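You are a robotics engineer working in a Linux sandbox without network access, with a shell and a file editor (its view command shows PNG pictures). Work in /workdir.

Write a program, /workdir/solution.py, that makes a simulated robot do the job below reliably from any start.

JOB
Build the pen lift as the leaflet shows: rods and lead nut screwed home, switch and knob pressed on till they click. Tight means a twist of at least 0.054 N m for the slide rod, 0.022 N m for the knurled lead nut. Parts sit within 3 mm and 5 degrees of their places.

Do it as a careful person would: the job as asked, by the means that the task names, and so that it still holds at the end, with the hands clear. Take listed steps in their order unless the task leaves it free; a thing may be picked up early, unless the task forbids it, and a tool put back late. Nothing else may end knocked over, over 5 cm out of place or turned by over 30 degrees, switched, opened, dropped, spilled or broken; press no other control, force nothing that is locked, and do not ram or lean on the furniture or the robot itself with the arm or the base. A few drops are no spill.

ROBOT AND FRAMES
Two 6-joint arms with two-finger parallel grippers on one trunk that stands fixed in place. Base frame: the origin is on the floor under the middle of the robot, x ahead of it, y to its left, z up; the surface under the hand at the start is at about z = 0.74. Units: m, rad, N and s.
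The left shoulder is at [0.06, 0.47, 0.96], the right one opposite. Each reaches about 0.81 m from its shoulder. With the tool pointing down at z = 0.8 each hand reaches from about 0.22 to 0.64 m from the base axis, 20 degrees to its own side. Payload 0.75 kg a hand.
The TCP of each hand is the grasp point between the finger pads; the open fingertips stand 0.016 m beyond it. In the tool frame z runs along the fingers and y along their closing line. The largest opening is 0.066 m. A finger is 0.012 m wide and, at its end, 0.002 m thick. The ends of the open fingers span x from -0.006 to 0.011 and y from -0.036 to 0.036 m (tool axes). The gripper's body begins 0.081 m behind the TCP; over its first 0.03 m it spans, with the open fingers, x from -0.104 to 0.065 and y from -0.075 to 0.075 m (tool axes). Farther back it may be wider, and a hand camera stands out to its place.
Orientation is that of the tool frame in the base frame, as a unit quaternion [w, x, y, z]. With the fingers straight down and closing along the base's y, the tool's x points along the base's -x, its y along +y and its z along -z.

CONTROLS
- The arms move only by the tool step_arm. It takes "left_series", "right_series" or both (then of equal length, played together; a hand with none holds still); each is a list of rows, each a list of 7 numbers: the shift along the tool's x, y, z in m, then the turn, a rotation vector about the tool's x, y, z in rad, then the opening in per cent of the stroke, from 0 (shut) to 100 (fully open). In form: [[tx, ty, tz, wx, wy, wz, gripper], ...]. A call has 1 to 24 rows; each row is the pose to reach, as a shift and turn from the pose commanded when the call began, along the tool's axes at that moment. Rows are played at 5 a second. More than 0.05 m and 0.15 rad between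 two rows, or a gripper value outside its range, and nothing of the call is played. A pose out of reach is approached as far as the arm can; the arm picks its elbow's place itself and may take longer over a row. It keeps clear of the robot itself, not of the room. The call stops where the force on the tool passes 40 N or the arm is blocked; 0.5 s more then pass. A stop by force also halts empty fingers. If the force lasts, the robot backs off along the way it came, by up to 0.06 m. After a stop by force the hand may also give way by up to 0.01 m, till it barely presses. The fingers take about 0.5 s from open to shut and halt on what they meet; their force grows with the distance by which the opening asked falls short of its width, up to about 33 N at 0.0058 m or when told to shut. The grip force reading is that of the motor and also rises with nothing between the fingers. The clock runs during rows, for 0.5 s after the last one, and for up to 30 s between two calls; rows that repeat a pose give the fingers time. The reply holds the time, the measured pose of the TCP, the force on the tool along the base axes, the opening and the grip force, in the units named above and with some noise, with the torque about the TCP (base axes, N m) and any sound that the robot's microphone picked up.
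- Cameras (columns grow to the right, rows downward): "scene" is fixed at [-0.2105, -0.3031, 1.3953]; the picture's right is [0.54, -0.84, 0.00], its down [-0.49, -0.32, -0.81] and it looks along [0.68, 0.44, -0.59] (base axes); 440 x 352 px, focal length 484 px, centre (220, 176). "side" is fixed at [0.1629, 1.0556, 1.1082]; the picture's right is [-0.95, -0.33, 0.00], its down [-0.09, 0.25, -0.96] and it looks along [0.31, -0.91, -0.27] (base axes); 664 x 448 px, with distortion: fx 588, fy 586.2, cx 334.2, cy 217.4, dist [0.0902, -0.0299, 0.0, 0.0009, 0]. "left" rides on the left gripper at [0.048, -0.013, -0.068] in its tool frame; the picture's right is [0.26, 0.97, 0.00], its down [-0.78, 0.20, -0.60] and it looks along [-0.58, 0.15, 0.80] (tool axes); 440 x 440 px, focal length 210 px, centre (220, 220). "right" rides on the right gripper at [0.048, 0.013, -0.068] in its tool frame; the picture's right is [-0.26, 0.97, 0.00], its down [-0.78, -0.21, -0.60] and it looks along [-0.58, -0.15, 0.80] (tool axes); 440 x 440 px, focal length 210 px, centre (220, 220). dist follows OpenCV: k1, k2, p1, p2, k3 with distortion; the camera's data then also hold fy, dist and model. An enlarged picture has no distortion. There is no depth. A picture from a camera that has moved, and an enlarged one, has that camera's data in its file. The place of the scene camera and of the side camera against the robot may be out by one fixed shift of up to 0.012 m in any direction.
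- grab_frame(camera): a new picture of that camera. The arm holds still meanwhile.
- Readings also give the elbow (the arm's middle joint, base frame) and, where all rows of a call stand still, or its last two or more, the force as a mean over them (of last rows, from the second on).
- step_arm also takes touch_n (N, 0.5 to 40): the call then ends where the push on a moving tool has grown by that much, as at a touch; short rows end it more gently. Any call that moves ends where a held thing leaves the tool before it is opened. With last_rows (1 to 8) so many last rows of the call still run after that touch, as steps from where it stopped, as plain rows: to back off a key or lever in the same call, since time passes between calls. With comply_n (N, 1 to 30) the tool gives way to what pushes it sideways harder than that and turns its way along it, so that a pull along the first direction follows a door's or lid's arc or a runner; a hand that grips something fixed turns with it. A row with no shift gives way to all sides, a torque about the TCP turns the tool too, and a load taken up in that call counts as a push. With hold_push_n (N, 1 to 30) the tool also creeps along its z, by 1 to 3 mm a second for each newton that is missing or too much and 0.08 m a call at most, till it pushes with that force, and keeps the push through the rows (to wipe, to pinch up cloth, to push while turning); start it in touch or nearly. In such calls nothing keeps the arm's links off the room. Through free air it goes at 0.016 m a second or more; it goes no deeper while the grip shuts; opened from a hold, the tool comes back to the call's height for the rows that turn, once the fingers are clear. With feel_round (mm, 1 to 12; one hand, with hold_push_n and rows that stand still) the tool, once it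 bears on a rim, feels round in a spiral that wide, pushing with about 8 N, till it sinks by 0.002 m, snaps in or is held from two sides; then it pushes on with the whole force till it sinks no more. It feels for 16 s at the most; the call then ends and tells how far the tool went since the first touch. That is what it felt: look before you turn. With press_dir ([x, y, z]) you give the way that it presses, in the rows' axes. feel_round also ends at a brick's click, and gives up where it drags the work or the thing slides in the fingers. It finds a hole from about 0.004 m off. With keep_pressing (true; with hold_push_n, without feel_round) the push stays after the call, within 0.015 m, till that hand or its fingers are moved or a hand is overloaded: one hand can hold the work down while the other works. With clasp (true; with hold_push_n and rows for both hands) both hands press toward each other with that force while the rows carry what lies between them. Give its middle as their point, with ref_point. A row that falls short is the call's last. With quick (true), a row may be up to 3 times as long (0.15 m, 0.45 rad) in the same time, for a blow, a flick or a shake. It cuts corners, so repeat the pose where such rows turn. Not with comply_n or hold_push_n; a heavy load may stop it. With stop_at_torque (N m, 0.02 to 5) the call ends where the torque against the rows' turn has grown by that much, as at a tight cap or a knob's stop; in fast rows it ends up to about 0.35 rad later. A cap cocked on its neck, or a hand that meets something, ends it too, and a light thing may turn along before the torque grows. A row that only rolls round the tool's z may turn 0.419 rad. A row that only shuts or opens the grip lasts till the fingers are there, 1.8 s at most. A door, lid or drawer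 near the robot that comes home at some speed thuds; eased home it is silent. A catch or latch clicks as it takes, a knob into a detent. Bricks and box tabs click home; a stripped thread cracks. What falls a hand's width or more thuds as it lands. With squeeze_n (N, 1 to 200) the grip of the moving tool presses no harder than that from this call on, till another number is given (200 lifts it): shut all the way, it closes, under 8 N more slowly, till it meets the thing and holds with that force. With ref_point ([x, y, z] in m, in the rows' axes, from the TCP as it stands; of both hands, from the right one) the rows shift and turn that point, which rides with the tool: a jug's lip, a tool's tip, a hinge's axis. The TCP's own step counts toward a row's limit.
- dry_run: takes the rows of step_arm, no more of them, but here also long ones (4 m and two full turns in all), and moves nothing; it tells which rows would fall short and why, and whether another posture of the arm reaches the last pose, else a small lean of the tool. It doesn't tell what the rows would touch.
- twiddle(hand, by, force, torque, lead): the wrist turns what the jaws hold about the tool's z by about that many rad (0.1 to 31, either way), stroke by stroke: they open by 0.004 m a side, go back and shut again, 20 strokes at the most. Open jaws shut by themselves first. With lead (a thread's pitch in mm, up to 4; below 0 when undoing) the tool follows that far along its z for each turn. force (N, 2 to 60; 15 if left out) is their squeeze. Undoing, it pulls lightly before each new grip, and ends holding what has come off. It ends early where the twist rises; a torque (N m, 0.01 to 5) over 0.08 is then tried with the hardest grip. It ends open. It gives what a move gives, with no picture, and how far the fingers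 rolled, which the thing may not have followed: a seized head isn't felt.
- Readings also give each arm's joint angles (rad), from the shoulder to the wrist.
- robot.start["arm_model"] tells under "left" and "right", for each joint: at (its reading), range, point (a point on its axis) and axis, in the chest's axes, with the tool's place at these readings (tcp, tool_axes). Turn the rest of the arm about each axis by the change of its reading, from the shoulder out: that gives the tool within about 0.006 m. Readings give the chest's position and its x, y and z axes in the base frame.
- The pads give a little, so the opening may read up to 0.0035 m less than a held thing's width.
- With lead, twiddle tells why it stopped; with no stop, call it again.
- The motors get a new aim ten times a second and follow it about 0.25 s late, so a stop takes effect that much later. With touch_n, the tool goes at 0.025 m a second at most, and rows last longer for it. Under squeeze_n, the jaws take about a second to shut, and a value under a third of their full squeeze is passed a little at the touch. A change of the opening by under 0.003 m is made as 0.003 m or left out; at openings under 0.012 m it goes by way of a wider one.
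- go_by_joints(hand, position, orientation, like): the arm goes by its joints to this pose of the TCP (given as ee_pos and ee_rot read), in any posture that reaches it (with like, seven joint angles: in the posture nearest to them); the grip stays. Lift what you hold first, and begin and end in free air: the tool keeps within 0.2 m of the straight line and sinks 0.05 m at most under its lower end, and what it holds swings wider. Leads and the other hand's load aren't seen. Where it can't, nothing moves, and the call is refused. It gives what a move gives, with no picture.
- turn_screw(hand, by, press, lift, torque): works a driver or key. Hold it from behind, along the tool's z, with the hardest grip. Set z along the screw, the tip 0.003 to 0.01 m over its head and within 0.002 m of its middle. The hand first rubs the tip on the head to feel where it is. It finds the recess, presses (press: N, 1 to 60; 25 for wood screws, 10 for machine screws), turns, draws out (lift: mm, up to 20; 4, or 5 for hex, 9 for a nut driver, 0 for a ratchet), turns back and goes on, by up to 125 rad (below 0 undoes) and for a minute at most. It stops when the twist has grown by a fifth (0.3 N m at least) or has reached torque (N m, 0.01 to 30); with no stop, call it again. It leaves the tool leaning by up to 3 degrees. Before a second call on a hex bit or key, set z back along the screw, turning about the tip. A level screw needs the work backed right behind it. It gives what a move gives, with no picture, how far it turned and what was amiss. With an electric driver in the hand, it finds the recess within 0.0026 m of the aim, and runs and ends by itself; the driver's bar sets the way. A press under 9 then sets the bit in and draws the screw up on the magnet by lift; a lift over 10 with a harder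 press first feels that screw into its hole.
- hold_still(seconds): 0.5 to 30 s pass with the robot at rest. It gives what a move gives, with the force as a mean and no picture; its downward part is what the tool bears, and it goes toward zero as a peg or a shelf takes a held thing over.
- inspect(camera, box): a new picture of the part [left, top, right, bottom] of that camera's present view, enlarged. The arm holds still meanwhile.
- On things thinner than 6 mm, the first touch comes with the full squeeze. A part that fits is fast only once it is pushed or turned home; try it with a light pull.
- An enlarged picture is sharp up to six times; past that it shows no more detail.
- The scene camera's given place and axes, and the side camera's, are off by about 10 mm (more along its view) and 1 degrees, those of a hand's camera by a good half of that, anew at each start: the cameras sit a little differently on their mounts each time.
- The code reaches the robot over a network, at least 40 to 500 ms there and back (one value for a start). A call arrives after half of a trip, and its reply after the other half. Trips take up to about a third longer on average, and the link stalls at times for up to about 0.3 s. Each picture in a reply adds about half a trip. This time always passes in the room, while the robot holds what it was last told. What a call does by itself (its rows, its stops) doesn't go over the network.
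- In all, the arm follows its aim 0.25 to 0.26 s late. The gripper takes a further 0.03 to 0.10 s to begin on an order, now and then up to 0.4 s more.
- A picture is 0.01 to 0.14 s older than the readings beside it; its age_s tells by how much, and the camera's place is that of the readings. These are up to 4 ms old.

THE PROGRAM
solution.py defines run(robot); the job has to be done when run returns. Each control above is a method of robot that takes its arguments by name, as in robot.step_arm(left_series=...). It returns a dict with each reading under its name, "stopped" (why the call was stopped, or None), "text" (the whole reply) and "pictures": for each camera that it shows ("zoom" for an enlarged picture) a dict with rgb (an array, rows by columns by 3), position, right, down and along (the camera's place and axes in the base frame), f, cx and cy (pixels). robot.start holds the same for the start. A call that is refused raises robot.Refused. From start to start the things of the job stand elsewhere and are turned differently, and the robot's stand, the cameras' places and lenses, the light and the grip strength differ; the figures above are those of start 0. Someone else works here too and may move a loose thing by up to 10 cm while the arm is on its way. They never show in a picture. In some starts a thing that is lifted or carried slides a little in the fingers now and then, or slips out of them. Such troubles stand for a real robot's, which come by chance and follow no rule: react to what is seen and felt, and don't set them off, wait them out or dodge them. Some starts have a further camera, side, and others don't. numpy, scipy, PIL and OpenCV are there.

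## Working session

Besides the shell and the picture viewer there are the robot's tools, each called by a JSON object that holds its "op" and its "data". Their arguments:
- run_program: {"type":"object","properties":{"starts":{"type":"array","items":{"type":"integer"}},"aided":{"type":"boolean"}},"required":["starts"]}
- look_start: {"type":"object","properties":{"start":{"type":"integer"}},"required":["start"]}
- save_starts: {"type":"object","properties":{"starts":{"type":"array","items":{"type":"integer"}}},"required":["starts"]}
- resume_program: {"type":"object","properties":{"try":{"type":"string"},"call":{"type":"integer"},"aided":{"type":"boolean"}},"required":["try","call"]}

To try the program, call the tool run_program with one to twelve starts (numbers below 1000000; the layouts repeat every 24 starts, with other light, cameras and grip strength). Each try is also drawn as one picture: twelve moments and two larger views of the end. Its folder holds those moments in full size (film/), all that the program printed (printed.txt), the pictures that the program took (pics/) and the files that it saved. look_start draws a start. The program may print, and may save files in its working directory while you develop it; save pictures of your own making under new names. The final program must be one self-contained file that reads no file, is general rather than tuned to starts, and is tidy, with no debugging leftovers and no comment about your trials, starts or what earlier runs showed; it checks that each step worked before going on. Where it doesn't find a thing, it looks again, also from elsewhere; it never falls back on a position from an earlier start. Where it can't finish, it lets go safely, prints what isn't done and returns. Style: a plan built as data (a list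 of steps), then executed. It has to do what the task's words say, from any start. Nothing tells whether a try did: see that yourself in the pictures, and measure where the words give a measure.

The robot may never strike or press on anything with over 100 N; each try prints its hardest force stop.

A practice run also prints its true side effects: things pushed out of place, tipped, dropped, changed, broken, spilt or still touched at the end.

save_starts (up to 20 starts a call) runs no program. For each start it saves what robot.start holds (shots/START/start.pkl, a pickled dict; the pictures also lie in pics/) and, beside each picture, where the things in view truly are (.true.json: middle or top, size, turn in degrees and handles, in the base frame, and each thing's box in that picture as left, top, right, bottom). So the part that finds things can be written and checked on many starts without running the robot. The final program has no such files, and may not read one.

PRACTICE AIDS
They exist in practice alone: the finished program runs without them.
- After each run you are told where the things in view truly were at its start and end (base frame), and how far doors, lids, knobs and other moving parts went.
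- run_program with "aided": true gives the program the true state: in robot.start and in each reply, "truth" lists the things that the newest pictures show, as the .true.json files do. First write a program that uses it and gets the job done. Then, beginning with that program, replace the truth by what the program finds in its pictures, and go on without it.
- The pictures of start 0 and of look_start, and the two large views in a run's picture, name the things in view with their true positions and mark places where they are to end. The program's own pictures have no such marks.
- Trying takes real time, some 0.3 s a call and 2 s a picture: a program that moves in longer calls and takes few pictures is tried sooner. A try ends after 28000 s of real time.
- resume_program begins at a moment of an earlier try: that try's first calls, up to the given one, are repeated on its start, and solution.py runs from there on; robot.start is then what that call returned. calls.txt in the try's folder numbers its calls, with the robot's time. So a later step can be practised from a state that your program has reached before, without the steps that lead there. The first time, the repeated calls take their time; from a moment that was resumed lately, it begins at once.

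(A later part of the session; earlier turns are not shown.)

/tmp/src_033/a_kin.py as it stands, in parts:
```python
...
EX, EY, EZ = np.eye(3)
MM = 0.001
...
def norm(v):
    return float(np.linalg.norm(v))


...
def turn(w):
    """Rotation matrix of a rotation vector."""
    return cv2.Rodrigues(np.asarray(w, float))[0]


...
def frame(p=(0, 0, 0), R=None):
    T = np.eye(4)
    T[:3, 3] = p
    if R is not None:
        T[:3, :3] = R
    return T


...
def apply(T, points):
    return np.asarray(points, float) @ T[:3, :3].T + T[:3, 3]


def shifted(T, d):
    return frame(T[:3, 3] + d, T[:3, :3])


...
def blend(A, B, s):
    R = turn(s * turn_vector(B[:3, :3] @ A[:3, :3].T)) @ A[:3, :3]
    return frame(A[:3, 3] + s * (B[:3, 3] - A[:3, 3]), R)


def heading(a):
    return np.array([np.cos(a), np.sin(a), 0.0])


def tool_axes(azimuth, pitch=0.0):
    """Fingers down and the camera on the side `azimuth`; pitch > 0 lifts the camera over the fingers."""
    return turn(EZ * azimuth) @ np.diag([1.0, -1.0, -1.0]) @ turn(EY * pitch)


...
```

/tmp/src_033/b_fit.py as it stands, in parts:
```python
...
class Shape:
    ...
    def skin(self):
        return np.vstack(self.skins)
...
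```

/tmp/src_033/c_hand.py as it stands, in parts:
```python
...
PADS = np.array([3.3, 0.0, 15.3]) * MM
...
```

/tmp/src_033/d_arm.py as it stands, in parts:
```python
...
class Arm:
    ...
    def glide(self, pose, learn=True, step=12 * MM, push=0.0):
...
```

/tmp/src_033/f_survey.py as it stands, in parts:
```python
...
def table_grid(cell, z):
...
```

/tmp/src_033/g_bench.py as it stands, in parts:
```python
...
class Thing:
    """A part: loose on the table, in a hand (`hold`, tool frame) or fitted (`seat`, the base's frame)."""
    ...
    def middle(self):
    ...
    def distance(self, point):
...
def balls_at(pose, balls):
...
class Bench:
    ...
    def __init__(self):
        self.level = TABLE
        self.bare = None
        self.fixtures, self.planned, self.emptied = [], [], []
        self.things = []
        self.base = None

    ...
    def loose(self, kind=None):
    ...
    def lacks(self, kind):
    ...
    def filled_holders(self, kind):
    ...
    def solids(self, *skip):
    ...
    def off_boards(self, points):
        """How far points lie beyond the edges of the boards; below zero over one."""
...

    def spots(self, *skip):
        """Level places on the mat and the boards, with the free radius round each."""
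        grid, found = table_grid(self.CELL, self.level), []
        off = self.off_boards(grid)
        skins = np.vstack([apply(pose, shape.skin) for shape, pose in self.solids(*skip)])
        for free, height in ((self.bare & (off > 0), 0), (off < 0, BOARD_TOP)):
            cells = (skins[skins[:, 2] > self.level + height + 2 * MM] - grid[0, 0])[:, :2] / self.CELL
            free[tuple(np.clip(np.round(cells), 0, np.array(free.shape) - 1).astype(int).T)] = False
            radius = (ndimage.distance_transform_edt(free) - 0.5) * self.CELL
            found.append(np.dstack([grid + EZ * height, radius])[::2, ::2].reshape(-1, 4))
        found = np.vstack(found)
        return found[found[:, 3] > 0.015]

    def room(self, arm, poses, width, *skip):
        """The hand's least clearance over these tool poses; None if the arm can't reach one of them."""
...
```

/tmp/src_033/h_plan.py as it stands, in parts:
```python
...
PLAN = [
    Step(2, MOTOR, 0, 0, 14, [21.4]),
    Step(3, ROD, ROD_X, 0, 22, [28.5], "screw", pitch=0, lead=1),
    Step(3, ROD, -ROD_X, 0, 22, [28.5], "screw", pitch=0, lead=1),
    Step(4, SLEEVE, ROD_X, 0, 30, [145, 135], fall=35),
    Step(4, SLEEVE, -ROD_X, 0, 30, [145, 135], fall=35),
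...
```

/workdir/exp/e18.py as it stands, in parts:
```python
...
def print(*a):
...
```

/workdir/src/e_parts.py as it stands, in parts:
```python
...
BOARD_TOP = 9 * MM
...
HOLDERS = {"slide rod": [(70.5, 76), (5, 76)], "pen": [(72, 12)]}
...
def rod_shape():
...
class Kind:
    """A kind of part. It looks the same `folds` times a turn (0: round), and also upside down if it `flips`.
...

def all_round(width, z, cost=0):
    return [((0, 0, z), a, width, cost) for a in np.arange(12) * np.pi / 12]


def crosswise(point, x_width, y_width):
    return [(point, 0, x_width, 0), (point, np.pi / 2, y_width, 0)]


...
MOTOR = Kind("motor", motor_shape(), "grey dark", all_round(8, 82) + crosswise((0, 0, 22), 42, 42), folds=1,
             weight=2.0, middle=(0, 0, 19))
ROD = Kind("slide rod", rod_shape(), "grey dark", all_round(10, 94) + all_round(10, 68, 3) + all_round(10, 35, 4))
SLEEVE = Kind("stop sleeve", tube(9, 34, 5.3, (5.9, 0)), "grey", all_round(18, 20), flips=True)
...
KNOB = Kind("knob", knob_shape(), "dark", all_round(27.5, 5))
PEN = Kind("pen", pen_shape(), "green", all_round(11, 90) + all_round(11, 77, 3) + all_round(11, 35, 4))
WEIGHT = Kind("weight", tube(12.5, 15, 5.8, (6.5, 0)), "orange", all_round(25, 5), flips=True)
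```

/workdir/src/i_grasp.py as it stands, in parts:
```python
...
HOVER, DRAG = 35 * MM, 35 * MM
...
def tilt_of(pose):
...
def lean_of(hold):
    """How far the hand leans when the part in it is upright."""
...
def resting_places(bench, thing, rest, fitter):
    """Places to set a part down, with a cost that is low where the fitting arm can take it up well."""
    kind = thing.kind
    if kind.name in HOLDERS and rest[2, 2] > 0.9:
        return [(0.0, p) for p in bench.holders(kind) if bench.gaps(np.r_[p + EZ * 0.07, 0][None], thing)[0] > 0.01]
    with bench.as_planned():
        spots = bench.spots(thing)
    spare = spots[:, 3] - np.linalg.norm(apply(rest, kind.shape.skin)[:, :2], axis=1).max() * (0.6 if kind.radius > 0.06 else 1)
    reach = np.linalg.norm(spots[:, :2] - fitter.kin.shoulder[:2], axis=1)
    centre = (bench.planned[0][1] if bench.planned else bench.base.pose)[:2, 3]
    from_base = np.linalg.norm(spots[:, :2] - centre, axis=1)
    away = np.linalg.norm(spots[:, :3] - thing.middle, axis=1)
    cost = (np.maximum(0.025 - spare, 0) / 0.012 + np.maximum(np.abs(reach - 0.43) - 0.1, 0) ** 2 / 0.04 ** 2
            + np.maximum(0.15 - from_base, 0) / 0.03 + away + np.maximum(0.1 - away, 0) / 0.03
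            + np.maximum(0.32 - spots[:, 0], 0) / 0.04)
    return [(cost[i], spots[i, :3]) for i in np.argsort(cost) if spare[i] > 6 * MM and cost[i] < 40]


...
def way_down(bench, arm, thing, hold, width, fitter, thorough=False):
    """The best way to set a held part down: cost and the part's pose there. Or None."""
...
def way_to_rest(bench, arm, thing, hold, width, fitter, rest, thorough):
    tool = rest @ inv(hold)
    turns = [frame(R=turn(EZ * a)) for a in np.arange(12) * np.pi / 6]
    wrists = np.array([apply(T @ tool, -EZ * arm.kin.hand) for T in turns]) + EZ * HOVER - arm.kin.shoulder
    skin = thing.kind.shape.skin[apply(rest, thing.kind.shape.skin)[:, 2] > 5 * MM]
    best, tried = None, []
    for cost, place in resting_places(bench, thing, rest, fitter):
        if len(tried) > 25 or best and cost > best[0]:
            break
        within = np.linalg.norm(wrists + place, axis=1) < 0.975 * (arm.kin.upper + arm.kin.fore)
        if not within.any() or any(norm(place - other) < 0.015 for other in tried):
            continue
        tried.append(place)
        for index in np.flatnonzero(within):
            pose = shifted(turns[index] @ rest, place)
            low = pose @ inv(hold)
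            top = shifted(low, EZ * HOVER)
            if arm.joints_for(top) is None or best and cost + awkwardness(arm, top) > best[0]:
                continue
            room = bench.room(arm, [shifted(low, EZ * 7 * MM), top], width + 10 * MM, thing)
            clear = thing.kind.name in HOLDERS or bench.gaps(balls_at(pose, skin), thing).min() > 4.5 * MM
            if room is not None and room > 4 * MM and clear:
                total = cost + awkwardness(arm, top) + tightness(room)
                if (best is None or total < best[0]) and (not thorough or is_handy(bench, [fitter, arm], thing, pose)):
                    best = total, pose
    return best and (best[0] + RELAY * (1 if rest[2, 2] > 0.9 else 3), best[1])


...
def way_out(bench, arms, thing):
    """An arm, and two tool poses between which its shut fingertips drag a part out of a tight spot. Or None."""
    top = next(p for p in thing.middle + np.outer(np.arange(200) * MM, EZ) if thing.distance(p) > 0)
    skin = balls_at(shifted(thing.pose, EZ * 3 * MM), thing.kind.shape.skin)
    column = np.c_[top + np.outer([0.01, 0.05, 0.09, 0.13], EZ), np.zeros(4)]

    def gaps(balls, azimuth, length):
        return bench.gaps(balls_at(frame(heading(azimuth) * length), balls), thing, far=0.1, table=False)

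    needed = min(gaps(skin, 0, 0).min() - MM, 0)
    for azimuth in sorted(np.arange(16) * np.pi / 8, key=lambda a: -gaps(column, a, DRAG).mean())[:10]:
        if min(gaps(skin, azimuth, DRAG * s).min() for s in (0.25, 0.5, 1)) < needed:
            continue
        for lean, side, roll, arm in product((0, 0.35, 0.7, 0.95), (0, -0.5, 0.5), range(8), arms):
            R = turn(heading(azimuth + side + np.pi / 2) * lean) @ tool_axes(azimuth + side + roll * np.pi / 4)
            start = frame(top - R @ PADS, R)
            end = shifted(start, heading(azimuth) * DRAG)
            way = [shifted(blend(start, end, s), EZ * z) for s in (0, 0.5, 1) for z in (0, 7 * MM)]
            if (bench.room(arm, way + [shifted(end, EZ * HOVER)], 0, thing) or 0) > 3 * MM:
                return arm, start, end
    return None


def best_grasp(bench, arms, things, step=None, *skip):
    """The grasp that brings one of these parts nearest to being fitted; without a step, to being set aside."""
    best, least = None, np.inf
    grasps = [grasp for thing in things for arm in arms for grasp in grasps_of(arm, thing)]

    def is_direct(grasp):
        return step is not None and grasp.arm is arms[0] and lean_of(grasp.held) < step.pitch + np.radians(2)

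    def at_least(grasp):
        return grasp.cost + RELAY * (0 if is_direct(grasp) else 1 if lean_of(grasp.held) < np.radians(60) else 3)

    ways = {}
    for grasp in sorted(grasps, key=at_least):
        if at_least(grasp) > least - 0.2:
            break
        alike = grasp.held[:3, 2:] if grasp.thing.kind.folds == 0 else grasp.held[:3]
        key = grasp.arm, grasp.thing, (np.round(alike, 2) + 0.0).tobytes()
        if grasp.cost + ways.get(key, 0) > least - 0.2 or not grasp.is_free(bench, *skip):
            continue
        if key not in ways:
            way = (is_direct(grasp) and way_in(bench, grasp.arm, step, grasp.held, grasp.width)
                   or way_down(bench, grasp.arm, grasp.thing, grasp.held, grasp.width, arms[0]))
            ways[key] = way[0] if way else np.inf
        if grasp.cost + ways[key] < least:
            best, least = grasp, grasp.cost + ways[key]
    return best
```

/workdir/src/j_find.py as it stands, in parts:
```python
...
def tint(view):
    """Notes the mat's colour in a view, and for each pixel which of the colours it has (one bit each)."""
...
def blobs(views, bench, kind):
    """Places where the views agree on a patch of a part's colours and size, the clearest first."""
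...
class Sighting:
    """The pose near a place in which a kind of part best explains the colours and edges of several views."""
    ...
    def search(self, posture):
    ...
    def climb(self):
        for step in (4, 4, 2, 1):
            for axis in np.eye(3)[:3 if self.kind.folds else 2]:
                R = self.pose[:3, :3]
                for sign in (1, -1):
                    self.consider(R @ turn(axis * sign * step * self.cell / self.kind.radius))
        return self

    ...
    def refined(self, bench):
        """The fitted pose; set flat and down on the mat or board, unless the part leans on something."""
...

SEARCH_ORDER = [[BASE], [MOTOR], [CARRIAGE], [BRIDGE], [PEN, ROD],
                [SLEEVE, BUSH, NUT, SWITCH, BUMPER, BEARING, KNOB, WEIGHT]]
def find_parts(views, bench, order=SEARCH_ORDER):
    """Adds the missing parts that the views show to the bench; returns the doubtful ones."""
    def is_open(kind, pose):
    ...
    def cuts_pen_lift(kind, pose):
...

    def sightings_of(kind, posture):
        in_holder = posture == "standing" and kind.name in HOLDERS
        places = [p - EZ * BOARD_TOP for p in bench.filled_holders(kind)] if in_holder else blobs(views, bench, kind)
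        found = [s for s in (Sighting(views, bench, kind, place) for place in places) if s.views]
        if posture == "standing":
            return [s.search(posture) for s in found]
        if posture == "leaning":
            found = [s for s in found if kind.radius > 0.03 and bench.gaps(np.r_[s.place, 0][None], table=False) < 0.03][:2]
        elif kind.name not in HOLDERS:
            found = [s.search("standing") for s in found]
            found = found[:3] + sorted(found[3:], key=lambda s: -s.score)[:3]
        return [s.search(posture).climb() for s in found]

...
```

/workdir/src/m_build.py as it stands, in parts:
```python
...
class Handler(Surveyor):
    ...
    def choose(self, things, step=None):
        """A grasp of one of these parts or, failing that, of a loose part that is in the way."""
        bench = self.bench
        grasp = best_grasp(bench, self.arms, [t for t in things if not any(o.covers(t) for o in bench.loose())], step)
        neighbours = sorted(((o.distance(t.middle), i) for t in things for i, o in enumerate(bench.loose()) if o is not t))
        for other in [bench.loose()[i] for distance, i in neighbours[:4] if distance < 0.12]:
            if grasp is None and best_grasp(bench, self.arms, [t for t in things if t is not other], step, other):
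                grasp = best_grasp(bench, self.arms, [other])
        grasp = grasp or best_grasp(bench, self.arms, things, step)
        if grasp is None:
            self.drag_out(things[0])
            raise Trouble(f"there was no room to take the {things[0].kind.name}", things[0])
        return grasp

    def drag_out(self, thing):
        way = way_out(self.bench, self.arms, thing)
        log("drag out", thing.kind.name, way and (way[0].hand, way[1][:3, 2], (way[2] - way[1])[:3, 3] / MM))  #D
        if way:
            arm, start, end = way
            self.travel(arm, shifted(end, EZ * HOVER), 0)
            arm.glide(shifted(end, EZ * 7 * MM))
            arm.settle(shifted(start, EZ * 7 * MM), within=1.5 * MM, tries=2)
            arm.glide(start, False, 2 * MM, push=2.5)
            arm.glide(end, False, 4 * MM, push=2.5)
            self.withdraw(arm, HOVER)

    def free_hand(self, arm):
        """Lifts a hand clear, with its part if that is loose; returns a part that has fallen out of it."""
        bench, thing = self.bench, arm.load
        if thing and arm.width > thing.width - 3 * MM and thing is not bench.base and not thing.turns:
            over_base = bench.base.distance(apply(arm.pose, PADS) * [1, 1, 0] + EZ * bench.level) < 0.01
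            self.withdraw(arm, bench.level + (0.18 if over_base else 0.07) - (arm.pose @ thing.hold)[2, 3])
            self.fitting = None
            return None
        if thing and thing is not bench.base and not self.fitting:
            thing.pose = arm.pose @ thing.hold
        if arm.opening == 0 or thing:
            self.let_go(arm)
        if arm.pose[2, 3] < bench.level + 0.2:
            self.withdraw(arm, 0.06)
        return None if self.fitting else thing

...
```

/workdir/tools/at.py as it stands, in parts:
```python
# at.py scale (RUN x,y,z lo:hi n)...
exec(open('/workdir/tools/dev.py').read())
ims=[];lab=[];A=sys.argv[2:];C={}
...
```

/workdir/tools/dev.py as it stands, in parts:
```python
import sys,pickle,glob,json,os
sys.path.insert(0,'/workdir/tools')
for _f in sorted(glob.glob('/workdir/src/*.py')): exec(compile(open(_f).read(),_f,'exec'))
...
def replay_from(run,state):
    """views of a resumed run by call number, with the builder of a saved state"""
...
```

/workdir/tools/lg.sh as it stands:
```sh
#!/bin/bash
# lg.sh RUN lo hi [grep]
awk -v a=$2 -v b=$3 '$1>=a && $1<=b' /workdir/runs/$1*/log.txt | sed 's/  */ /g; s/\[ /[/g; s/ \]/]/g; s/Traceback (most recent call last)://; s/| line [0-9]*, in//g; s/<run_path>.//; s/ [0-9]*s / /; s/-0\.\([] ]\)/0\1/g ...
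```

View /workdir/view/m.png

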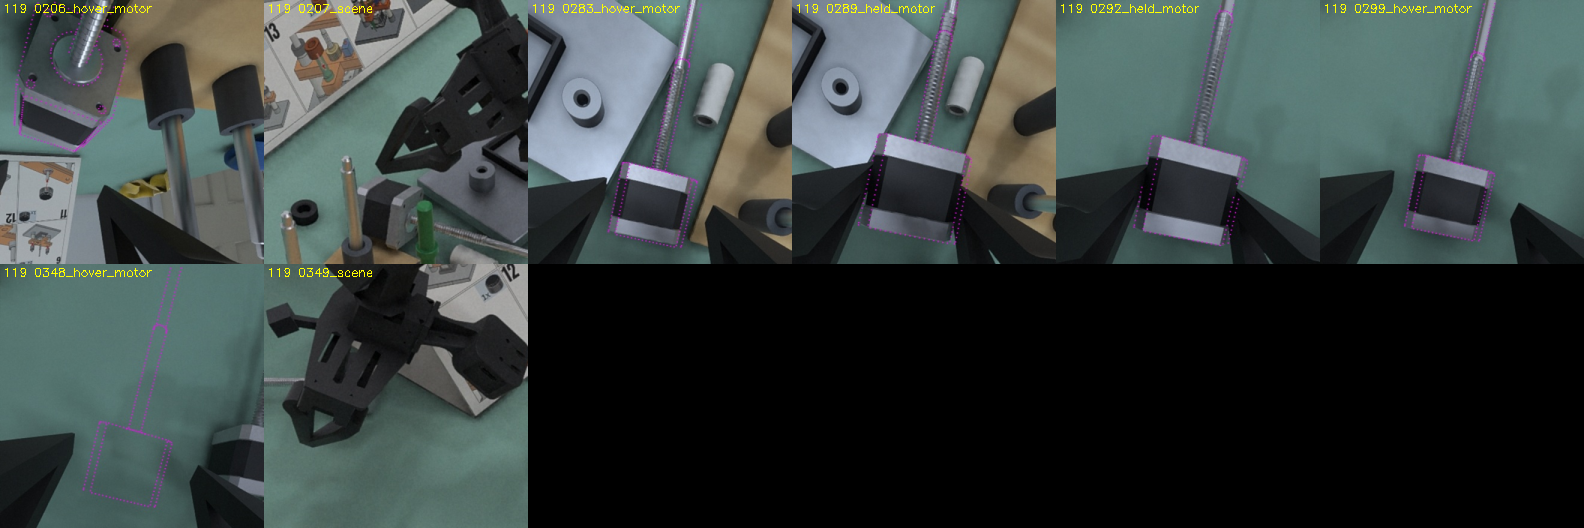

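```bash
cd /workdir && python3 - <<'E'
import sys; sys.path.insert(0,'/workdir/tools'); from ed import sub
sub('e_parts.py',
'''ROD = Kind("slide rod", rod_shape(), "grey dark", all_round(10, 94) + all_round(10, 68, 3) + all_round(10, 35, 4))''',
'''ROD = Kind("slide rod", rod_shape(), "grey dark", all_round(10, 94, 106, 72, 42, 16))''',
'''all_round(11, 90) + all_round(11, 77, 3) + all_round(11, 35, 4))''','''all_round(11, 90, 101, 77, 48, 20))''',
("def all_round(","def crosswise"),'''def all_round(width, *heights):
    """Pinches from every side; those at the first height are preferred."""
    return [((0, 0, z), a, width, 3 * (z != heights[0])) for z in heights for a in np.arange(12) * np.pi / 12]


''')
sub('j_find.py',
"            for axis in np.eye(3)[:3 if self.kind.folds else 2]:","            for axis in np.diag([1, 1, 3 if self.kind is MOTOR else 1])[:3 if self.kind.folds else 2]:",
("    def sightings_of(",None),'''    def holders_of(kind):
        return [place for place in bench.filled_holders(kind) if is_open(kind, frame(place))]

    def sightings_at(places, kind):
        return [s for s in (Sighting(views, bench, kind, place) for place in places) if s.views]

    def sightings_of(kind, posture):
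        if posture == "in its holder":
            return [s.search("standing") for s in sightings_at([p - EZ * BOARD_TOP for p in holders_of(kind)], kind)]
        found = sightings_at(bench.fallen + blobs(views, bench, kind), kind)
        if posture == "standing":
            return [s.search(posture) for s in found]
        if posture == "leaning":
            found = [s for s in found if kind.radius > 0.03 and bench.gaps(np.r_[s.place, 0][None], table=False) < 0.03][:3]
        elif kind.name not in HOLDERS:
            found = [s.search("standing") for s in found]
            found = found[:4] + sorted(found[4:], key=lambda s: -s.score)[:3]
        return [s.search(posture).climb() for s in found]

    doubtful = []
    for kinds in order:
        unsure = []
        for posture, maybe, enough in SCORES:
            sightings = [s for kind in kinds if bench.lacks(kind) for s in sightings_of(kind, posture)]
            for sighting in sorted(sightings, key=lambda s: -s.score):
                kind, pose = sighting.kind, sighting.pose
                globals().setdefault("ALL", []).append((posture, kind.name, sighting.score, apply(pose, kind.middle)))  #D
                if sighting.score > enough and is_open(kind, pose) and not cuts_pen_lift(kind, pose):
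                    if posture == "standing" and kind.radius < 0.03:
                        sighting.search("lying")
                    bench.things.append(Thing(kind, sighting.refined(bench)))
                    bench.things[-1].score = sighting.score, len(sighting.views), getattr(sighting, "raw", 0), getattr(sighting, "flip", "")  #D
                elif sighting.score > maybe:
                    unsure.append(sighting)
        unsure.sort(key=lambda s: -s.score)
        for kind in kinds:
            doubtful += [Thing(kind, frame(place)) for place in holders_of(kind)]
            doubtful += [Thing(kind, s.pose) for s in unsure if s.kind is kind and is_open(kind, s.pose)][:2]
    return doubtful
''',
"SEARCH_ORDER = ",'''# The postures in the order of search, with the scores at which a part is worth a closer look, and is taken as found.
SCORES = [("in its holder", 0.55, 0.55), ("standing", 0.9, 0.9), ("lying", 0.45, 0.76), ("leaning", 0.7, 0.78)]
SEARCH_ORDER = ''')
sub('g_bench.py',"self.fixtures, self.planned, self.emptied = [], [], []","self.fixtures, self.planned, self.emptied, self.fallen = [], [], [], []")
sub('m_build.py',
"""            thing.pose = arm.pose @ thing.hold
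        if arm.opening == 0""","""            thing.pose = arm.pose @ thing.hold
            bench.emptied, bench.fallen = [], [np.r_[thing.middle[:2], bench.level]]
        if arm.opening == 0""",
("        neighbours = sorted(","            if grasp is None and best_grasp"),
'''        movable = [o for o in bench.loose() if o.kind.name not in HOLDERS or tilt_of(o.pose) > 0.5]
        neighbours = sorted((o.distance(t.middle), i) for t in things for i, o in enumerate(movable) if o is not t)
        for other in [movable[i] for distance, i in neighbours[:4] if distance < 0.12]:
''',
"""            arm.glide(start, False, 2 * MM, push=2.5)
            arm.glide(end, False, 4 * MM, push=2.5)
""","""            for pose in (start, end):
                arm.glide(pose, False, 3 * MM, push=2 + 3 * thing.kind.weight)
""")
sub('i_grasp.py',
("    top = next(p for p in thing.middle","def best_grasp("),
'''    skin = balls_at(shifted(thing.pose, EZ * 3 * MM), thing.kind.shape.skin)
    above = np.vstack([balls_at(frame(EZ * z), skin[::5]) for z in (0.01, 0.05, 0.09, 0.13)])
    points = np.unique([pinch[0] for pinch in thing.kind.pinches], axis=0)
    tops = [next(p for p in point + np.outer(np.arange(200) * MM, EZ) if thing.distance(p) > 0)
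            for point in apply(thing.pose, [thing.kind.middle, *points])]

    def gaps(balls, azimuth, length):
        return bench.gaps(balls_at(frame(heading(azimuth) * length), balls), thing, far=0.1, table=False)

    def merit(azimuth):
        reach = norm((thing.middle + heading(azimuth) * DRAG - arms[0].kin.shoulder)[:2])
        return gaps(above, azimuth, DRAG).mean() - max(reach - 0.6, 0)

    needed = min(gaps(skin, 0, 0).min() - MM, 0)
    for azimuth in sorted(np.arange(24) * np.pi / 12, key=merit, reverse=True)[:18]:
        if min(gaps(skin, azimuth, DRAG * s).min() for s in (0.25, 0.5, 1)) < needed:
            continue
        for lean, top, side, roll, arm in product((0, 0.35, 0.7, 0.95), tops, (0, -0.8, 0.8), range(8), arms):
            R = turn(heading(azimuth + side + np.pi / 2) * lean) @ tool_axes(azimuth + side + roll * np.pi / 4)
            start = frame(top - R @ PADS, R)
            end = shifted(start, heading(azimuth) * DRAG)
            way = [shifted(blend(start, end, s), EZ * z) for s in (0, 0.5, 1) for z in (0, 7 * MM)]
            if all((bench.room(arm, [pose], 0, thing) or 0) > 3 * MM for pose in way + [shifted(end, EZ * HOVER)]):
                return arm, start, end
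    return None


''',
"""    spare = spots[:, 3] - np.linalg.norm(apply(rest, kind.shape.skin)[:, :2], axis=1).max() * (0.6 if kind.radius > 0.06 else 1)
""","""    radius = np.linalg.norm(apply(rest, kind.shape.skin)[:, :2], axis=1).max()
    spare = spots[:, 3] - (min(0.6 * radius, 0.045) if kind.radius > 0.06 else radius)
""")
E
cat > /tmp/m.py <<'E'
exec(open('/workdir/tools/dev.py').read())
def case(run,st,kind,lo,hi,fell,step,drop=None):
    B,V=replay_from(run,run+'/'+st); b=B.bench; b.emptied=[]; b.fallen=[np.r_[fell,b.level]]; globals()['ALL']=[]
    b.things=[t for t in b.things if t not in b.loose(kind) and not (drop and norm(t.middle[:2]-drop)<.015)]; W=[tint(v) for i,v in V.items() if lo<=i<=hi]; t0=time.time()
    find_parts(W,b); print(run,lo,hi,[(t.middle,t.pose[:3,2],t.pose[2,:2],round(t.score[0],2)) for t in b.loose(kind)],'%ds'%(time.time()-t0))
    print('   ',*['%s %.2f %s;'%(a[0][:5],a[2],a[3][:2]) for a in ALL if a[1]==kind.name and a[2]>.4 or a[0][0]=='i'])
    T=sorted(b.loose(kind),key=lambda t:-tilt_of(t.pose))[:1]; b.things=[t for t in b.things if t.kind is not kind or t in T or t.seat is not None]
    if T:
        t0=time.time(); g=best_grasp(b,B.arms,T,step); print('   grasp',g and (g.arm.hand,g.point/MM,round(g.cost,1),round(np.degrees(lean_of(g.held)))),'%ds'%(time.time()-t0))
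        if g: w=way_down(b,g.arm,g.thing,g.held,g.width,B.left,True); print('   down',w[0],w[1][:3,3],w[1][:3,2],'%ds'%(time.time()-t0))
        t0=time.time(); w=way_out(b,B.arms,T[0]); print('   out',w and (w[1][:3,3],w[1][:3,2],(w[2]-w[1])[:3,3]),'%ds'%(time.time()-t0))
case('034_start105','state_1',ROD,177,209,[.453,.211],PLAN[1])
case('034_start105','state_2',ROD,380,438,[.453,.211],PLAN[1])
case('034_start128','state_1',ROD,201,225,[.513,.455],PLAN[1])
case('034_start119','state_0',MOTOR,172,204,[.566,.42],PLAN[0],[.524,.419])
case('034_start119','state_0',MOTOR,245,281,[.566,.42],PLAN[0],[.524,.419])
E
python3 /tmp/m.py; grep -A3 "DROPPED pen" runs/034_start129/log.txt | cut -c1-100
```

```text
ends 5.16 4.52
034_start105 177 209 [(array([0.48, 0.24, 0.81]), array([0., 0., 1.]), array([0., 0.]), 0.72), (array([0.45, 0.21, 0.81]), array([-0.,  0.,  1.]), array([0., 0.]), 0.94)] 1s
    in it 0.72 [0.48 0.24]; in it 0.37 [0.5  0.32]; stand 0.93 [0.45 0.21];
   grasp ('left', array([ 0.,  0., 94.]), np.float64(0.0), 0) 0s
   down 3.012661799923178 [0.48 0.24 0.75] [0. 0. 1.] 3s
   out (array([0.45, 0.21, 0.89]), array([ 0.,  0., -1.]), array([ 0.02, -0.02,  0.  ])) 0s
ends 4.90 4.63
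034_start105 380 438 [(array([0.45, 0.21, 0.81]), array([ 0., -0.,  1.]), array([0., 0.]), 0.94)] 1s
    in it 0.52 [0.48 0.23]; in it 0.39 [0.5  0.32]; stand 0.94 [0.45 0.21];
   grasp ('left', array([ 0.,  0., 94.]), np.float64(0.0), 0) 0s
   down 3.012661799923178 [0.48 0.24 0.75] [0. 0. 1.] 1s
   out (array([0.45, 0.21, 0.89]), array([ 0.,  0., -1.]), array([ 0.02, -0.02,  0.  ])) 0s
ends 3.29 2.94
034_start128 201 225 [(array([0.51, 0.39, 0.81]), array([0., 0., 1.]), array([0., 0.]), 0.66), (array([0.47, 0.39, 0.75]), array([-0.58, -0.81,  0.  ]), array([1., 0.]), 0.89)] 2s
    in it 0.66 [0.51 0.39]; in it 0.34 [0.5  0.44]; stand 0.46 [0.49 0.41]; lying 0.89 [0.47 0.39]; lying 0.56 [0.5  0.44];
   grasp ('left', array([  0.,   0., 106.]), np.float64(4.9), 53) 0s
   down 3.122403070309963 [0.5  0.46 0.75] [0. 0. 1.] 2s
   out (array([0.44, 0.36, 0.77]), array([ 0.3 ,  0.17, -0.94]), array([-0.01, -0.03,  0.  ])) 0s
034_start119 172 204 [(array([0.52, 0.4 , 0.77]), array([-0.99, -0.16, -0.01]), array([-0.32,  0.95]), 0.86)] 11s
    stand 0.76 [0.52 0.4 ]; stand 0.44 [0.43 0.54]; stand 0.43 [0.45 0.39]; lying 0.86 [0.52 0.4 ]; lying 0.49 [0.45 0.4 ]; lying 0.45 [0.43 0.53]; lying 0.41 [0.55 0.41];
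   grasp ('left', array([ 0.,  0., 22.]), np.float64(3.8), 54) 0s
   down 3.2704739970721004 [0.59 0.48 0.74] [0. 0. 1.] 0s
   out (array([0.52, 0.4 , 0.81]), array([ 0.,  0., -1.]), array([ 0.02, -0.03,  0.  ])) 0s
034_start119 245 281 [(array([0.52, 0.38, 0.76]), array([-1. , -0.1,  0. ]), array([0., 1.]), 0.9)] 12s
    stand 0.78 [0.53 0.38]; stand 0.49 [0.44 0.37]; stand 0.45 [0.42 0.55]; stand 0.41 [0.54 0.4 ]; lying 0.90 [0.53 0.38]; lying 0.59 [0.45 0.38]; lying 0.45 [0.42 0.54]; lying 0.43 [0.54 0.4 ];
   grasp ('left', array([ 0.,  0., 22.]), np.float64(0.7), 110) 0s
   down 9.370983596477716 [0.43 0.71 0.76] [-1.  0.  0.] 0s
   out (array([0.52, 0.37, 0.8 ]), array([ 0.,  0., -1.]), array([ 0.03, -0.01,  0.  ])) 0s
965 2333s DROPPED pen [421.6 237.5 877.2]
965 2333s Traceback (most recent call last): | line 2359, in attempt | line 2447, in fit_part | line
994 2399s found
1051 2518s found
```

```bash
cd /workdir && python3 - <<'E'
import sys; sys.path.insert(0,'/workdir/tools'); from ed import sub
sub('g_bench.py',
("    def spots(self","        found = np.vstack(found)"),'''    def cells(self, points):
        """Where points fall on the map of the bare mat."""
        cells = np.round((points - table_grid(self.CELL, 0)[0, 0])[:, :2] / self.CELL)
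        return tuple(np.clip(cells, 0, np.array(self.bare.shape) - 1).astype(int).T)

    def is_ground(self, points):
        return np.all(self.bare[self.cells(points)] | (self.off_boards(points) < 0.015))

    def spots(self, *skip):
        """Level places on the mat and the boards, with the free radius round each."""
        grid, found = table_grid(self.CELL, self.level), []
        off = self.off_boards(grid)
        skins = np.vstack([apply(pose, shape.skin) for shape, pose in self.solids(*skip)])
        for free, height in ((self.bare & (off > 0), 0), (off < 0, BOARD_TOP)):
            free[self.cells(skins[skins[:, 2] > self.level + height + 2 * MM])] = False
            radius = (ndimage.distance_transform_edt(free) - 0.5) * self.CELL
            found.append(np.dstack([grid + EZ * height, radius])[::2, ::2].reshape(-1, 4))
''')
sub('i_grasp.py',
"""            pose = shifted(turns[index] @ rest, place)
            low =""","""            pose = shifted(turns[index] @ rest, place)
            if thing.kind is MOTOR and not bench.is_ground(apply(pose, skin)):
                continue
            low =""")
E
python3 /tmp/m.py | grep down; grep -E "DROPPED|found|== pick|put down|drag|Trouble|GivingUp|back off" runs/034_start112/log.txt | sed 's/Traceback.*| line [0-9]*, in \([a-z_]*\) | line [0-9]*, in \([a-z_]*\) | line [0-9]*, in \([a-z_]*\) | <run_path>/ \1 \2 \3/' | cut -c1-125 | awk '/DROPPED/{f=1} f' | grep -v "lean 0.00 tilt 0.00" | head -70; python3 tools/dbg.py 034_start112 6 0.55 scene hover_bridge
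```

```text
   down 3.012661799923178 [0.48 0.24 0.75] [0. 0. 1.] 2s
   down 3.012661799923178 [0.48 0.24 0.75] [0. 0. 1.] 1s
   down 3.122403070309963 [0.5  0.46 0.75] [0. 0. 1.] 2s
   down 3.2704739970721004 [0.59 0.48 0.74] [0. 0. 1.] 0s
   down 9.370983596477716 [0.43 0.71 0.76] [-1.  0.  0.] 0s
190 409s DROPPED slide rod [465.2 109.1 860.9]
190 409s  line_up travel move.Trouble: test drop
215 461s found slide rod 0.89;
221 482s found slide rod 0.84;
231 510s  pick check_hold sees_hold.Trouble: the slide rod has slipped out of the fingers
254 551s found slide rod 0.67;
259 565s found slide rod 0.67;
340 747s == pick slide rod left cost 0.38 lean 100.00 tilt 90.00
350 769s put down 9.15 [289.8 192.6 744.6]
355 785s == pick slide rod left cost 4.69 lean 53.00 tilt 90.00
366 805s put down 3.15 [525.8 356.9 748.6]
469 1034s == pick stop sleeve left cost 0.70 lean 20.00 tilt 0.00
483 1065s DROPPED stop sleeve [490.8  86.5 900.3]
483 1065s  line_up travel move.Trouble: test drop
511 1121s found stop sleeve 0.97;
518 1142s found stop sleeve 1.02;
518 1142s == pick stop sleeve left cost 0.74 lean 20.00 tilt 0.00
547 1210s drag out stop sleeve ('right', array([ 0.5,  0.5, -0.8]), array([-24.7, -24.7,   0. ]))
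554 1235s  attempt fit_part choose.Trouble: there was no room to take the stop sleeve
563 1249s found stop sleeve 0.92;
572 1277s found stop sleeve 1.05;
572 1277s drag out stop sleeve ('right', array([ 0.5,  0.5, -0.8]), array([-24.7, -24.7,   0. ]))
578 1296s  attempt fit_part choose.Trouble: there was no room to take the stop sleeve
587 1310s found stop sleeve 1.11;
595 1336s found stop sleeve 1.10;
595 1336s drag out stop sleeve ('right', array([ 0.5,  0.4, -0.8]), array([-13.4, -32.3,   0. ]))
601 1354s  attempt fit_part choose.Trouble: there was no room to take the stop sleeve
613 1373s found stop sleeve 0.89;
621 1399s found stop sleeve 1.09;
621 1399s == pick stop sleeve right cost 3.27 lean 90.00 tilt 90.00
631 1420s put down 10.07 [308.5  -4.7 748.6]
637 1440s == pick stop sleeve left cost 3.23 lean 60.00 tilt 90.00
649 1467s put down 3.41 [320.  140.  739.6]
655 1483s == pick stop sleeve left cost 0.36 lean 10.00 tilt 0.00
681 1537s == pick carriage left cost 0.41 lean 10.00 tilt 0.00
709 1601s == pick linear bearing left cost 0.88 lean 20.00 tilt 0.00
748 1686s  glide follow play.Trouble: the right arm was stopped: stopped in row 7 (right hand): the held thing left the tool;
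774 1729s found linear bearing 1.03;
781 1747s found linear bearing 1.02;
788 1765s back off [-1.1 -0.8 -2. ] [-0.9 -0.6 -1.9]
793 1773s put down 3.61 [310.   10.  739.6]
810 1813s back off [-1.  -0.4  0.6] [-0.8 -1.6  1. ]
847 1888s put down 3.90 [310.   10.  739.6]
860 1923s back off [-2.7  0.2 -0.7] [ 1.1 -3.1  2.2]
862 1926s  pick settle check.Trouble: the left hand is held up by something
867 1935s == pick lead nut left cost 0.02 lean 0.39 tilt 0.45
994 2223s put down 3.67 [300.    0.  739.6]
1009 2258s back off [ 2.3 -4.6  2.3] [-1.   0.7 -1.6]
1049 2340s put down 3.66 [310.   10.  739.6]
1055 2357s == pick bumper left cost 0.35 lean 10.00 tilt 0.00
1063 2378s back off [ 1.9 -3.2  0.7] [-0.7 -0.1 -3.8]
1081 2410s back off [-0.2  0.9 -2.4] [1.1 1.2 4.7]
1105 2466s put down 3.82 [310.   10.  739.6]
1122 2508s back off [ 0.5 -1.9  2.6] [ 0.1  2.4 -5.1]
1144 2558s == pick bridge right cost 4.87 lean 34.99 tilt 5.64
1148 2574s  attempt fit_part pick.Trouble: the bridge is not where it was
1166 2605s found bridge 1.27;
1171 2619s found bridge 1.22;
1171 2619s == pick bridge right cost 4.82 lean 37.00 tilt 0.00
1179 2638s put down 3.54 [320.  140.  739.6]
1226 2746s put down 3.57 [310.   10.  739.6]
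1319 2947s == pick weight left cost 0.87 lean 20.00 tilt 0.00
1339 2988s back off [1.  0.8 1.1] [ 0.1 -0.7  2.1]
```

View /workdir/view/m.png

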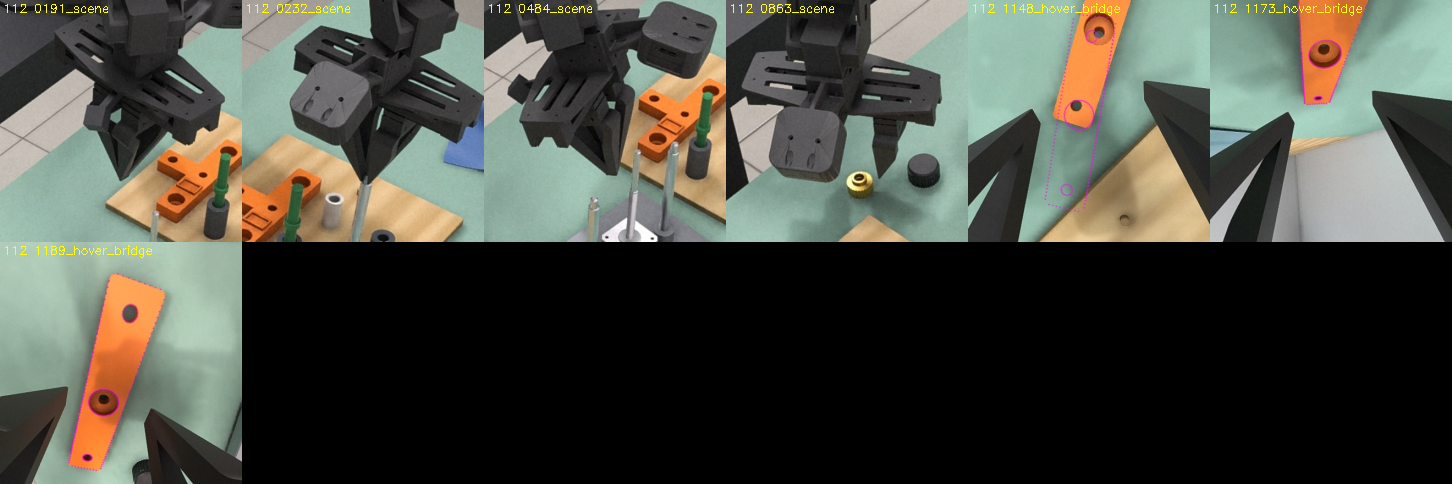

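```bash
cd /workdir && tools/lg.sh 034_start112 221 232 | cut -c1-150; python3 tools/cl.py 034_start112 226:231 | cut -c1-200; tools/lg.sh 032_start122 165 175 | cut -c1-150; python3 tools/cl.py 032_start122 168:173 | cut -c1-200; for r in runs/03[34]*; do echo $r $(grep -c "back off" $r/log.txt); done | tr '\n' ' '; grep -h "came in" runs/03[34]*/log.txt | cut -d' ' -f5- | tr '\n' ' '
```

```text
221 ends 2.66 2.97
221 found slide rod 0.84;
221 == pick slide rod left cost 0.00 lean 0.00 tilt 0.00
225 hover slide rod sup 0.76 n 141 [-0.5 1.1 0.9] [0.7 0 0]
225 ends 0.78 0.55
230 gripped [0.2 -0.3 0.7] 8.70 32.60
231   attempt  fit_part  pick  check_hold  sees_hold | Trouble: the slide rod has slipped out of the fingers
226 step l 499.7 5 g26  [526.1 286.1 890. ] q5 -1.13 w 26.0 0.1 [1.9, 0.1, 4.7] -0.06 
227 step l 501.8 6 g26  [526.6 285.9 856.5] q5 -1.13 w 26.0 0.1 [3.7, -1.6, 4.1] 0.01 
228 step l 503.5 4 g26  [527.1 286.9 856.9] q5 -1.14 w 26.0 0.0 [3.1, -2.0, -6.6] 0.07 
229 step l 505.2 4 g26  [526.3 286.7 857.2] q5 -1.14 w 26.0 0.1 [9.9, -3.2, -5.2] -0.04 
230 step l 506.9 3 g0  [525.9 285.7 857.8] q5 -1.13 w 8.7 32.6 [7.1, -3.4, -0.9] 0.02 
231 step l 510.0 11 g0  [527.1 285.1 914.2] q5 -1.13 w 5.6 33.3 [-1.5, -0.6, -8.6] -0.01 
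167 hover slide rod sup 0.77 n 141 [-0.1 0 0.9] [-0.9 -0.4 0]
172 gripped [0.5 -0.1 1.1] 8.80 32.90
173   attempt  fit_part  pick  check_hold  sees_hold | Trouble: the slide rod has slipped out of the fingers
168 step l 306.4 4 g26  [561.1 220.7 892.8] q5 2.01 w 26.2 0.1 [23.4, -11.7, 2.3] -0.03 
169 step l 307.8 4 g26  [560.7 218.5 891.7] q5 2.01 w 26.2 0.0 [-19.3, 9.9, -2.0] -0.02 
170 step l 309.7 6 g26  [559.6 219.2 858.6] q5 2.01 w 26.2 0.0 [1.0, -1.1, 4.3] -0.02 
171 step l 311.1 4 g26  [560.  219.  858.2] q5 2.01 w 26.2 0.1 [-11.1, 4.9, 0.3] -0.03 
172 step l 312.6 3 g0  [560.1 218.8 858.5] q5 2.01 w 8.8 32.9 [-23.5, 9.6, 1.0] 0.05 
173 step l 315.4 11 g0  [560.4 218.5 914.8] q5 2.00 w 5.6 32.8 [-3.1, 1.1, -8.8] 0.04 
runs/033_start105 1 runs/033_start109 5 runs/033_start111 0 runs/033_start112 0 runs/033_start113 3 runs/033_start119 0 runs/033_start121 1 runs/033_start127 0 runs/034_start105 0 runs/034_start111 1 runs/034_start112 9 runs/034_start119 0 runs/034_start128 1 runs/034_start129 5 [ 0.4  1.2 -1.8] [-0.4  1.   0.1] [-0.4  1.2 -1.4] [-1.6  0.2 -3.7] [-0.4  0.1  0.4] [ 0.4  0.9 -2.4] [ 0.7 -0.6 -0.3] [-1.   2.8  2.2] [ 0.9 -0.5  0.7] [-0.6 -0.8  0.1] [-3.4  1.  -1.4] [ 0.2  0.4 -0.5] [ 0.  -0.6 -0. ] [ 1.4 -1.3  0.9] [ 4.2 -3.2  3.3] [0.4 1.9 0.6] [ 0.3  0.9 -1.2] [-0.5 -1.   1.2] [-0.7  3.5 -3.3] [-2.3 -1.6 -1.6] [-1.3  0.5 -1.7] [0.2 1.8 1. ] [ 0.8 -1.3 -1.1] [-0.1 -0.6  1.3] [ 0.4 -0.1 -1. ] [-0.5  2.  -1. ] 
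```

```bash
cd /workdir && for a in "030_start100 382:385" "031_start106 383:386" "032_start110 493:495" "032_start116 384:386" "034_start112 747:750"; do python3 tools/cl.py $a | cut -c1-120; echo; done; grep -h "^[0-9]* [0-9]*s held" runs/03[0-4]*/log.txt | python3 -c "
import sys,re
for l in sys.stdin:
    v=[float(x) for x in re.findall(r'-?\d+\.\d*',l[l.index('['):])]
    if max(map(abs,v[:3]))>4 or max(map(abs,v[3:]))>9: print(l.strip())
" | head -30
```

```text
382 step l 720.6 3 g0  [394.5 454.8 774.2] q5 -1.94 w 29.0 20.9 [-3.7, -1.5, 5.9] 0.05 
383 step l 723.6 9 g0  [396.2 454.1 809.9] q5 -1.90 w 0.0 16.5 [-3.4, -2.0, -0.8] 0.09 stopped in row 9 (left hand): the
384 inspect {'camera': 'scene', 'box': [55, 84, 139, 168]} 2026.3 735.4
385 step l 725.4 3 g38 {'squeeze_n': 200} [396.2 454.1 810. ] q5 -1.90 w 37.9 0.1 [-4.5, -0.3, -0.9] 0.15 

383 step l 687.0 3 g0  [400.4 451.3 771. ] q5 -1.93 w 29.2 23.1 [-1.3, -0.3, 4.5] -0.01 
384 step l 689.1 9 g0  [401.2 451.9 797.9] q5 -1.88 w 0.0 16.3 [-0.3, 0.2, 1.8] -0.06 stopped in row 6 (left hand): the 
385 inspect {'camera': 'scene', 'box': [196, 132, 262, 199]} 2050.8 172.7
386 step l 690.6 3 g38 {'squeeze_n': 200} [401.2 451.9 797.9] q5 -1.88 w 38.0 0.0 [-0.8, 0.5, 0.5] -0.06 

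493 step r 1022.1 18 g0  [ 418.5 -162.6  836.9] q5 1.59 w 0.0 25.9 [6.5, 5.6, 1.4] 0.04 stopped in row 9 (right hand): t
494 inspect {'camera': 'scene', 'box': [71, 222, 270, 352]} 982.9 329.4
495 step r 1024.5 3 g29 {'squeeze_n': 200} [ 418.  -162.4  836.8] q5 1.59 w 29.1 0.0 [-5.1, -3.8, -1.0] 0.01 

384 step l 754.5 20 g0  [437.6 576.2 939.8] q5 1.28 w 0.0 22.3 [-0.1, 0.6, 0.3] -0.01 stopped in row 5 (left hand): the 
385 inspect {'camera': 'scene', 'box': [276, 10, 349, 82]} 1893.0 -232.2
386 step l 756.3 3 g38 {'squeeze_n': 200} [437.7 576.2 939.8] q5 1.28 w 38.0 0.1 [-3.3, -0.8, 0.3] 0.02 

747 step r 1684.0 3 g0  [ 502.6 -191.   781.5] q5 -0.68 w 17.6 33.0 [-1.8, -1.7, 5.0] 0.01 
748 step r 1686.6 9 g0  [ 504.2 -189.8  813.2] q5 -0.68 w 0.0 22.8 [-1.3, -1.2, 0.1] 0.01 stopped in row 7 (right hand):
749 step r 1688.3 3 g27 {'squeeze_n': 200} [ 504.2 -189.7  813.3] q5 -0.68 w 27.0 0.1 [-1.1, 0.5, -0.1] -0.01 
750 go_b r 1689.4    [ 503.6 -189.7  813.3] q5 -0.68 w 27.0 0.0 [2.6, 2.3, -0.5] 0.01 

781 1527s held red bearing sup 0.73 n 133 [ 1.1 -0.4 -5.2] [-0.8  2.1 -0. ]
184 336s held motor sup 0.57 n 284 [-0.3  0.2  4.1] [ 0.1  0.9 -0.3]
338 757s held slide rod sup 0.83 n 149 [-0.7  0.1 12.7] [0.1 1.  0. ]
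141 229s held motor sup 0.67 n 301 [-1.1  0.3  5.3] [0.6 1.8 0.8]
489 1002s held lead nut sup 0.30 n 100 [ 0.1  0.1 -1.2] [-0.5 -9.5 -0.1]
490 1002s held lead nut sup 0.43 n 103 [-0.8  0.5  0.3] [ -0.3 -10.2  -0.2]
451 979s held linear bearing sup 0.70 n 126 [ 1.5  0.1 -5.2] [ 0.6 -1.7 -0.1]
765 1480s held bumper sup 0.82 n 100 [-6.7 -0.  -0.6] [ 7.6 18.3 -1.1]
1061 2074s held weight sup 0.61 n 106 [-2.4 -0.3 -4.3] [-0.5 -1.6 -0.1]
930 1789s held pen sup 0.87 n 98 [-0.3  0.  -1.2] [  0.1 -10.5   0. ]
936 1807s held pen sup 0.74 n 109 [-1.   0.   0.2] [ -0.7 -20.2   0.6]
656 1305s held bumper sup 0.81 n 84 [ 2.4  0.  -5.1] [ 0.5  1.6 -0.2]
450 923s held linear bearing sup 0.60 n 139 [-0.3 -0.2  9. ] [ 1.8  0.5 -0. ]
350 769s held slide rod sup 0.78 n 88 [-7.4 -0.1  0.6] [-0.2  0.9 -0.1]
817 1826s held linear bearing sup 0.74 n 129 [ 0.1 -0.1  5.4] [ 0.5 -0.   0. ]
289 646s held motor sup 0.45 n 207 [-4.2  0.1  2.3] [ 0.2 -8.6 -0.3]
141 272s held motor sup 0.66 n 261 [-0.8  0.   4.3] [ 0.   0.6 -0. ]
```

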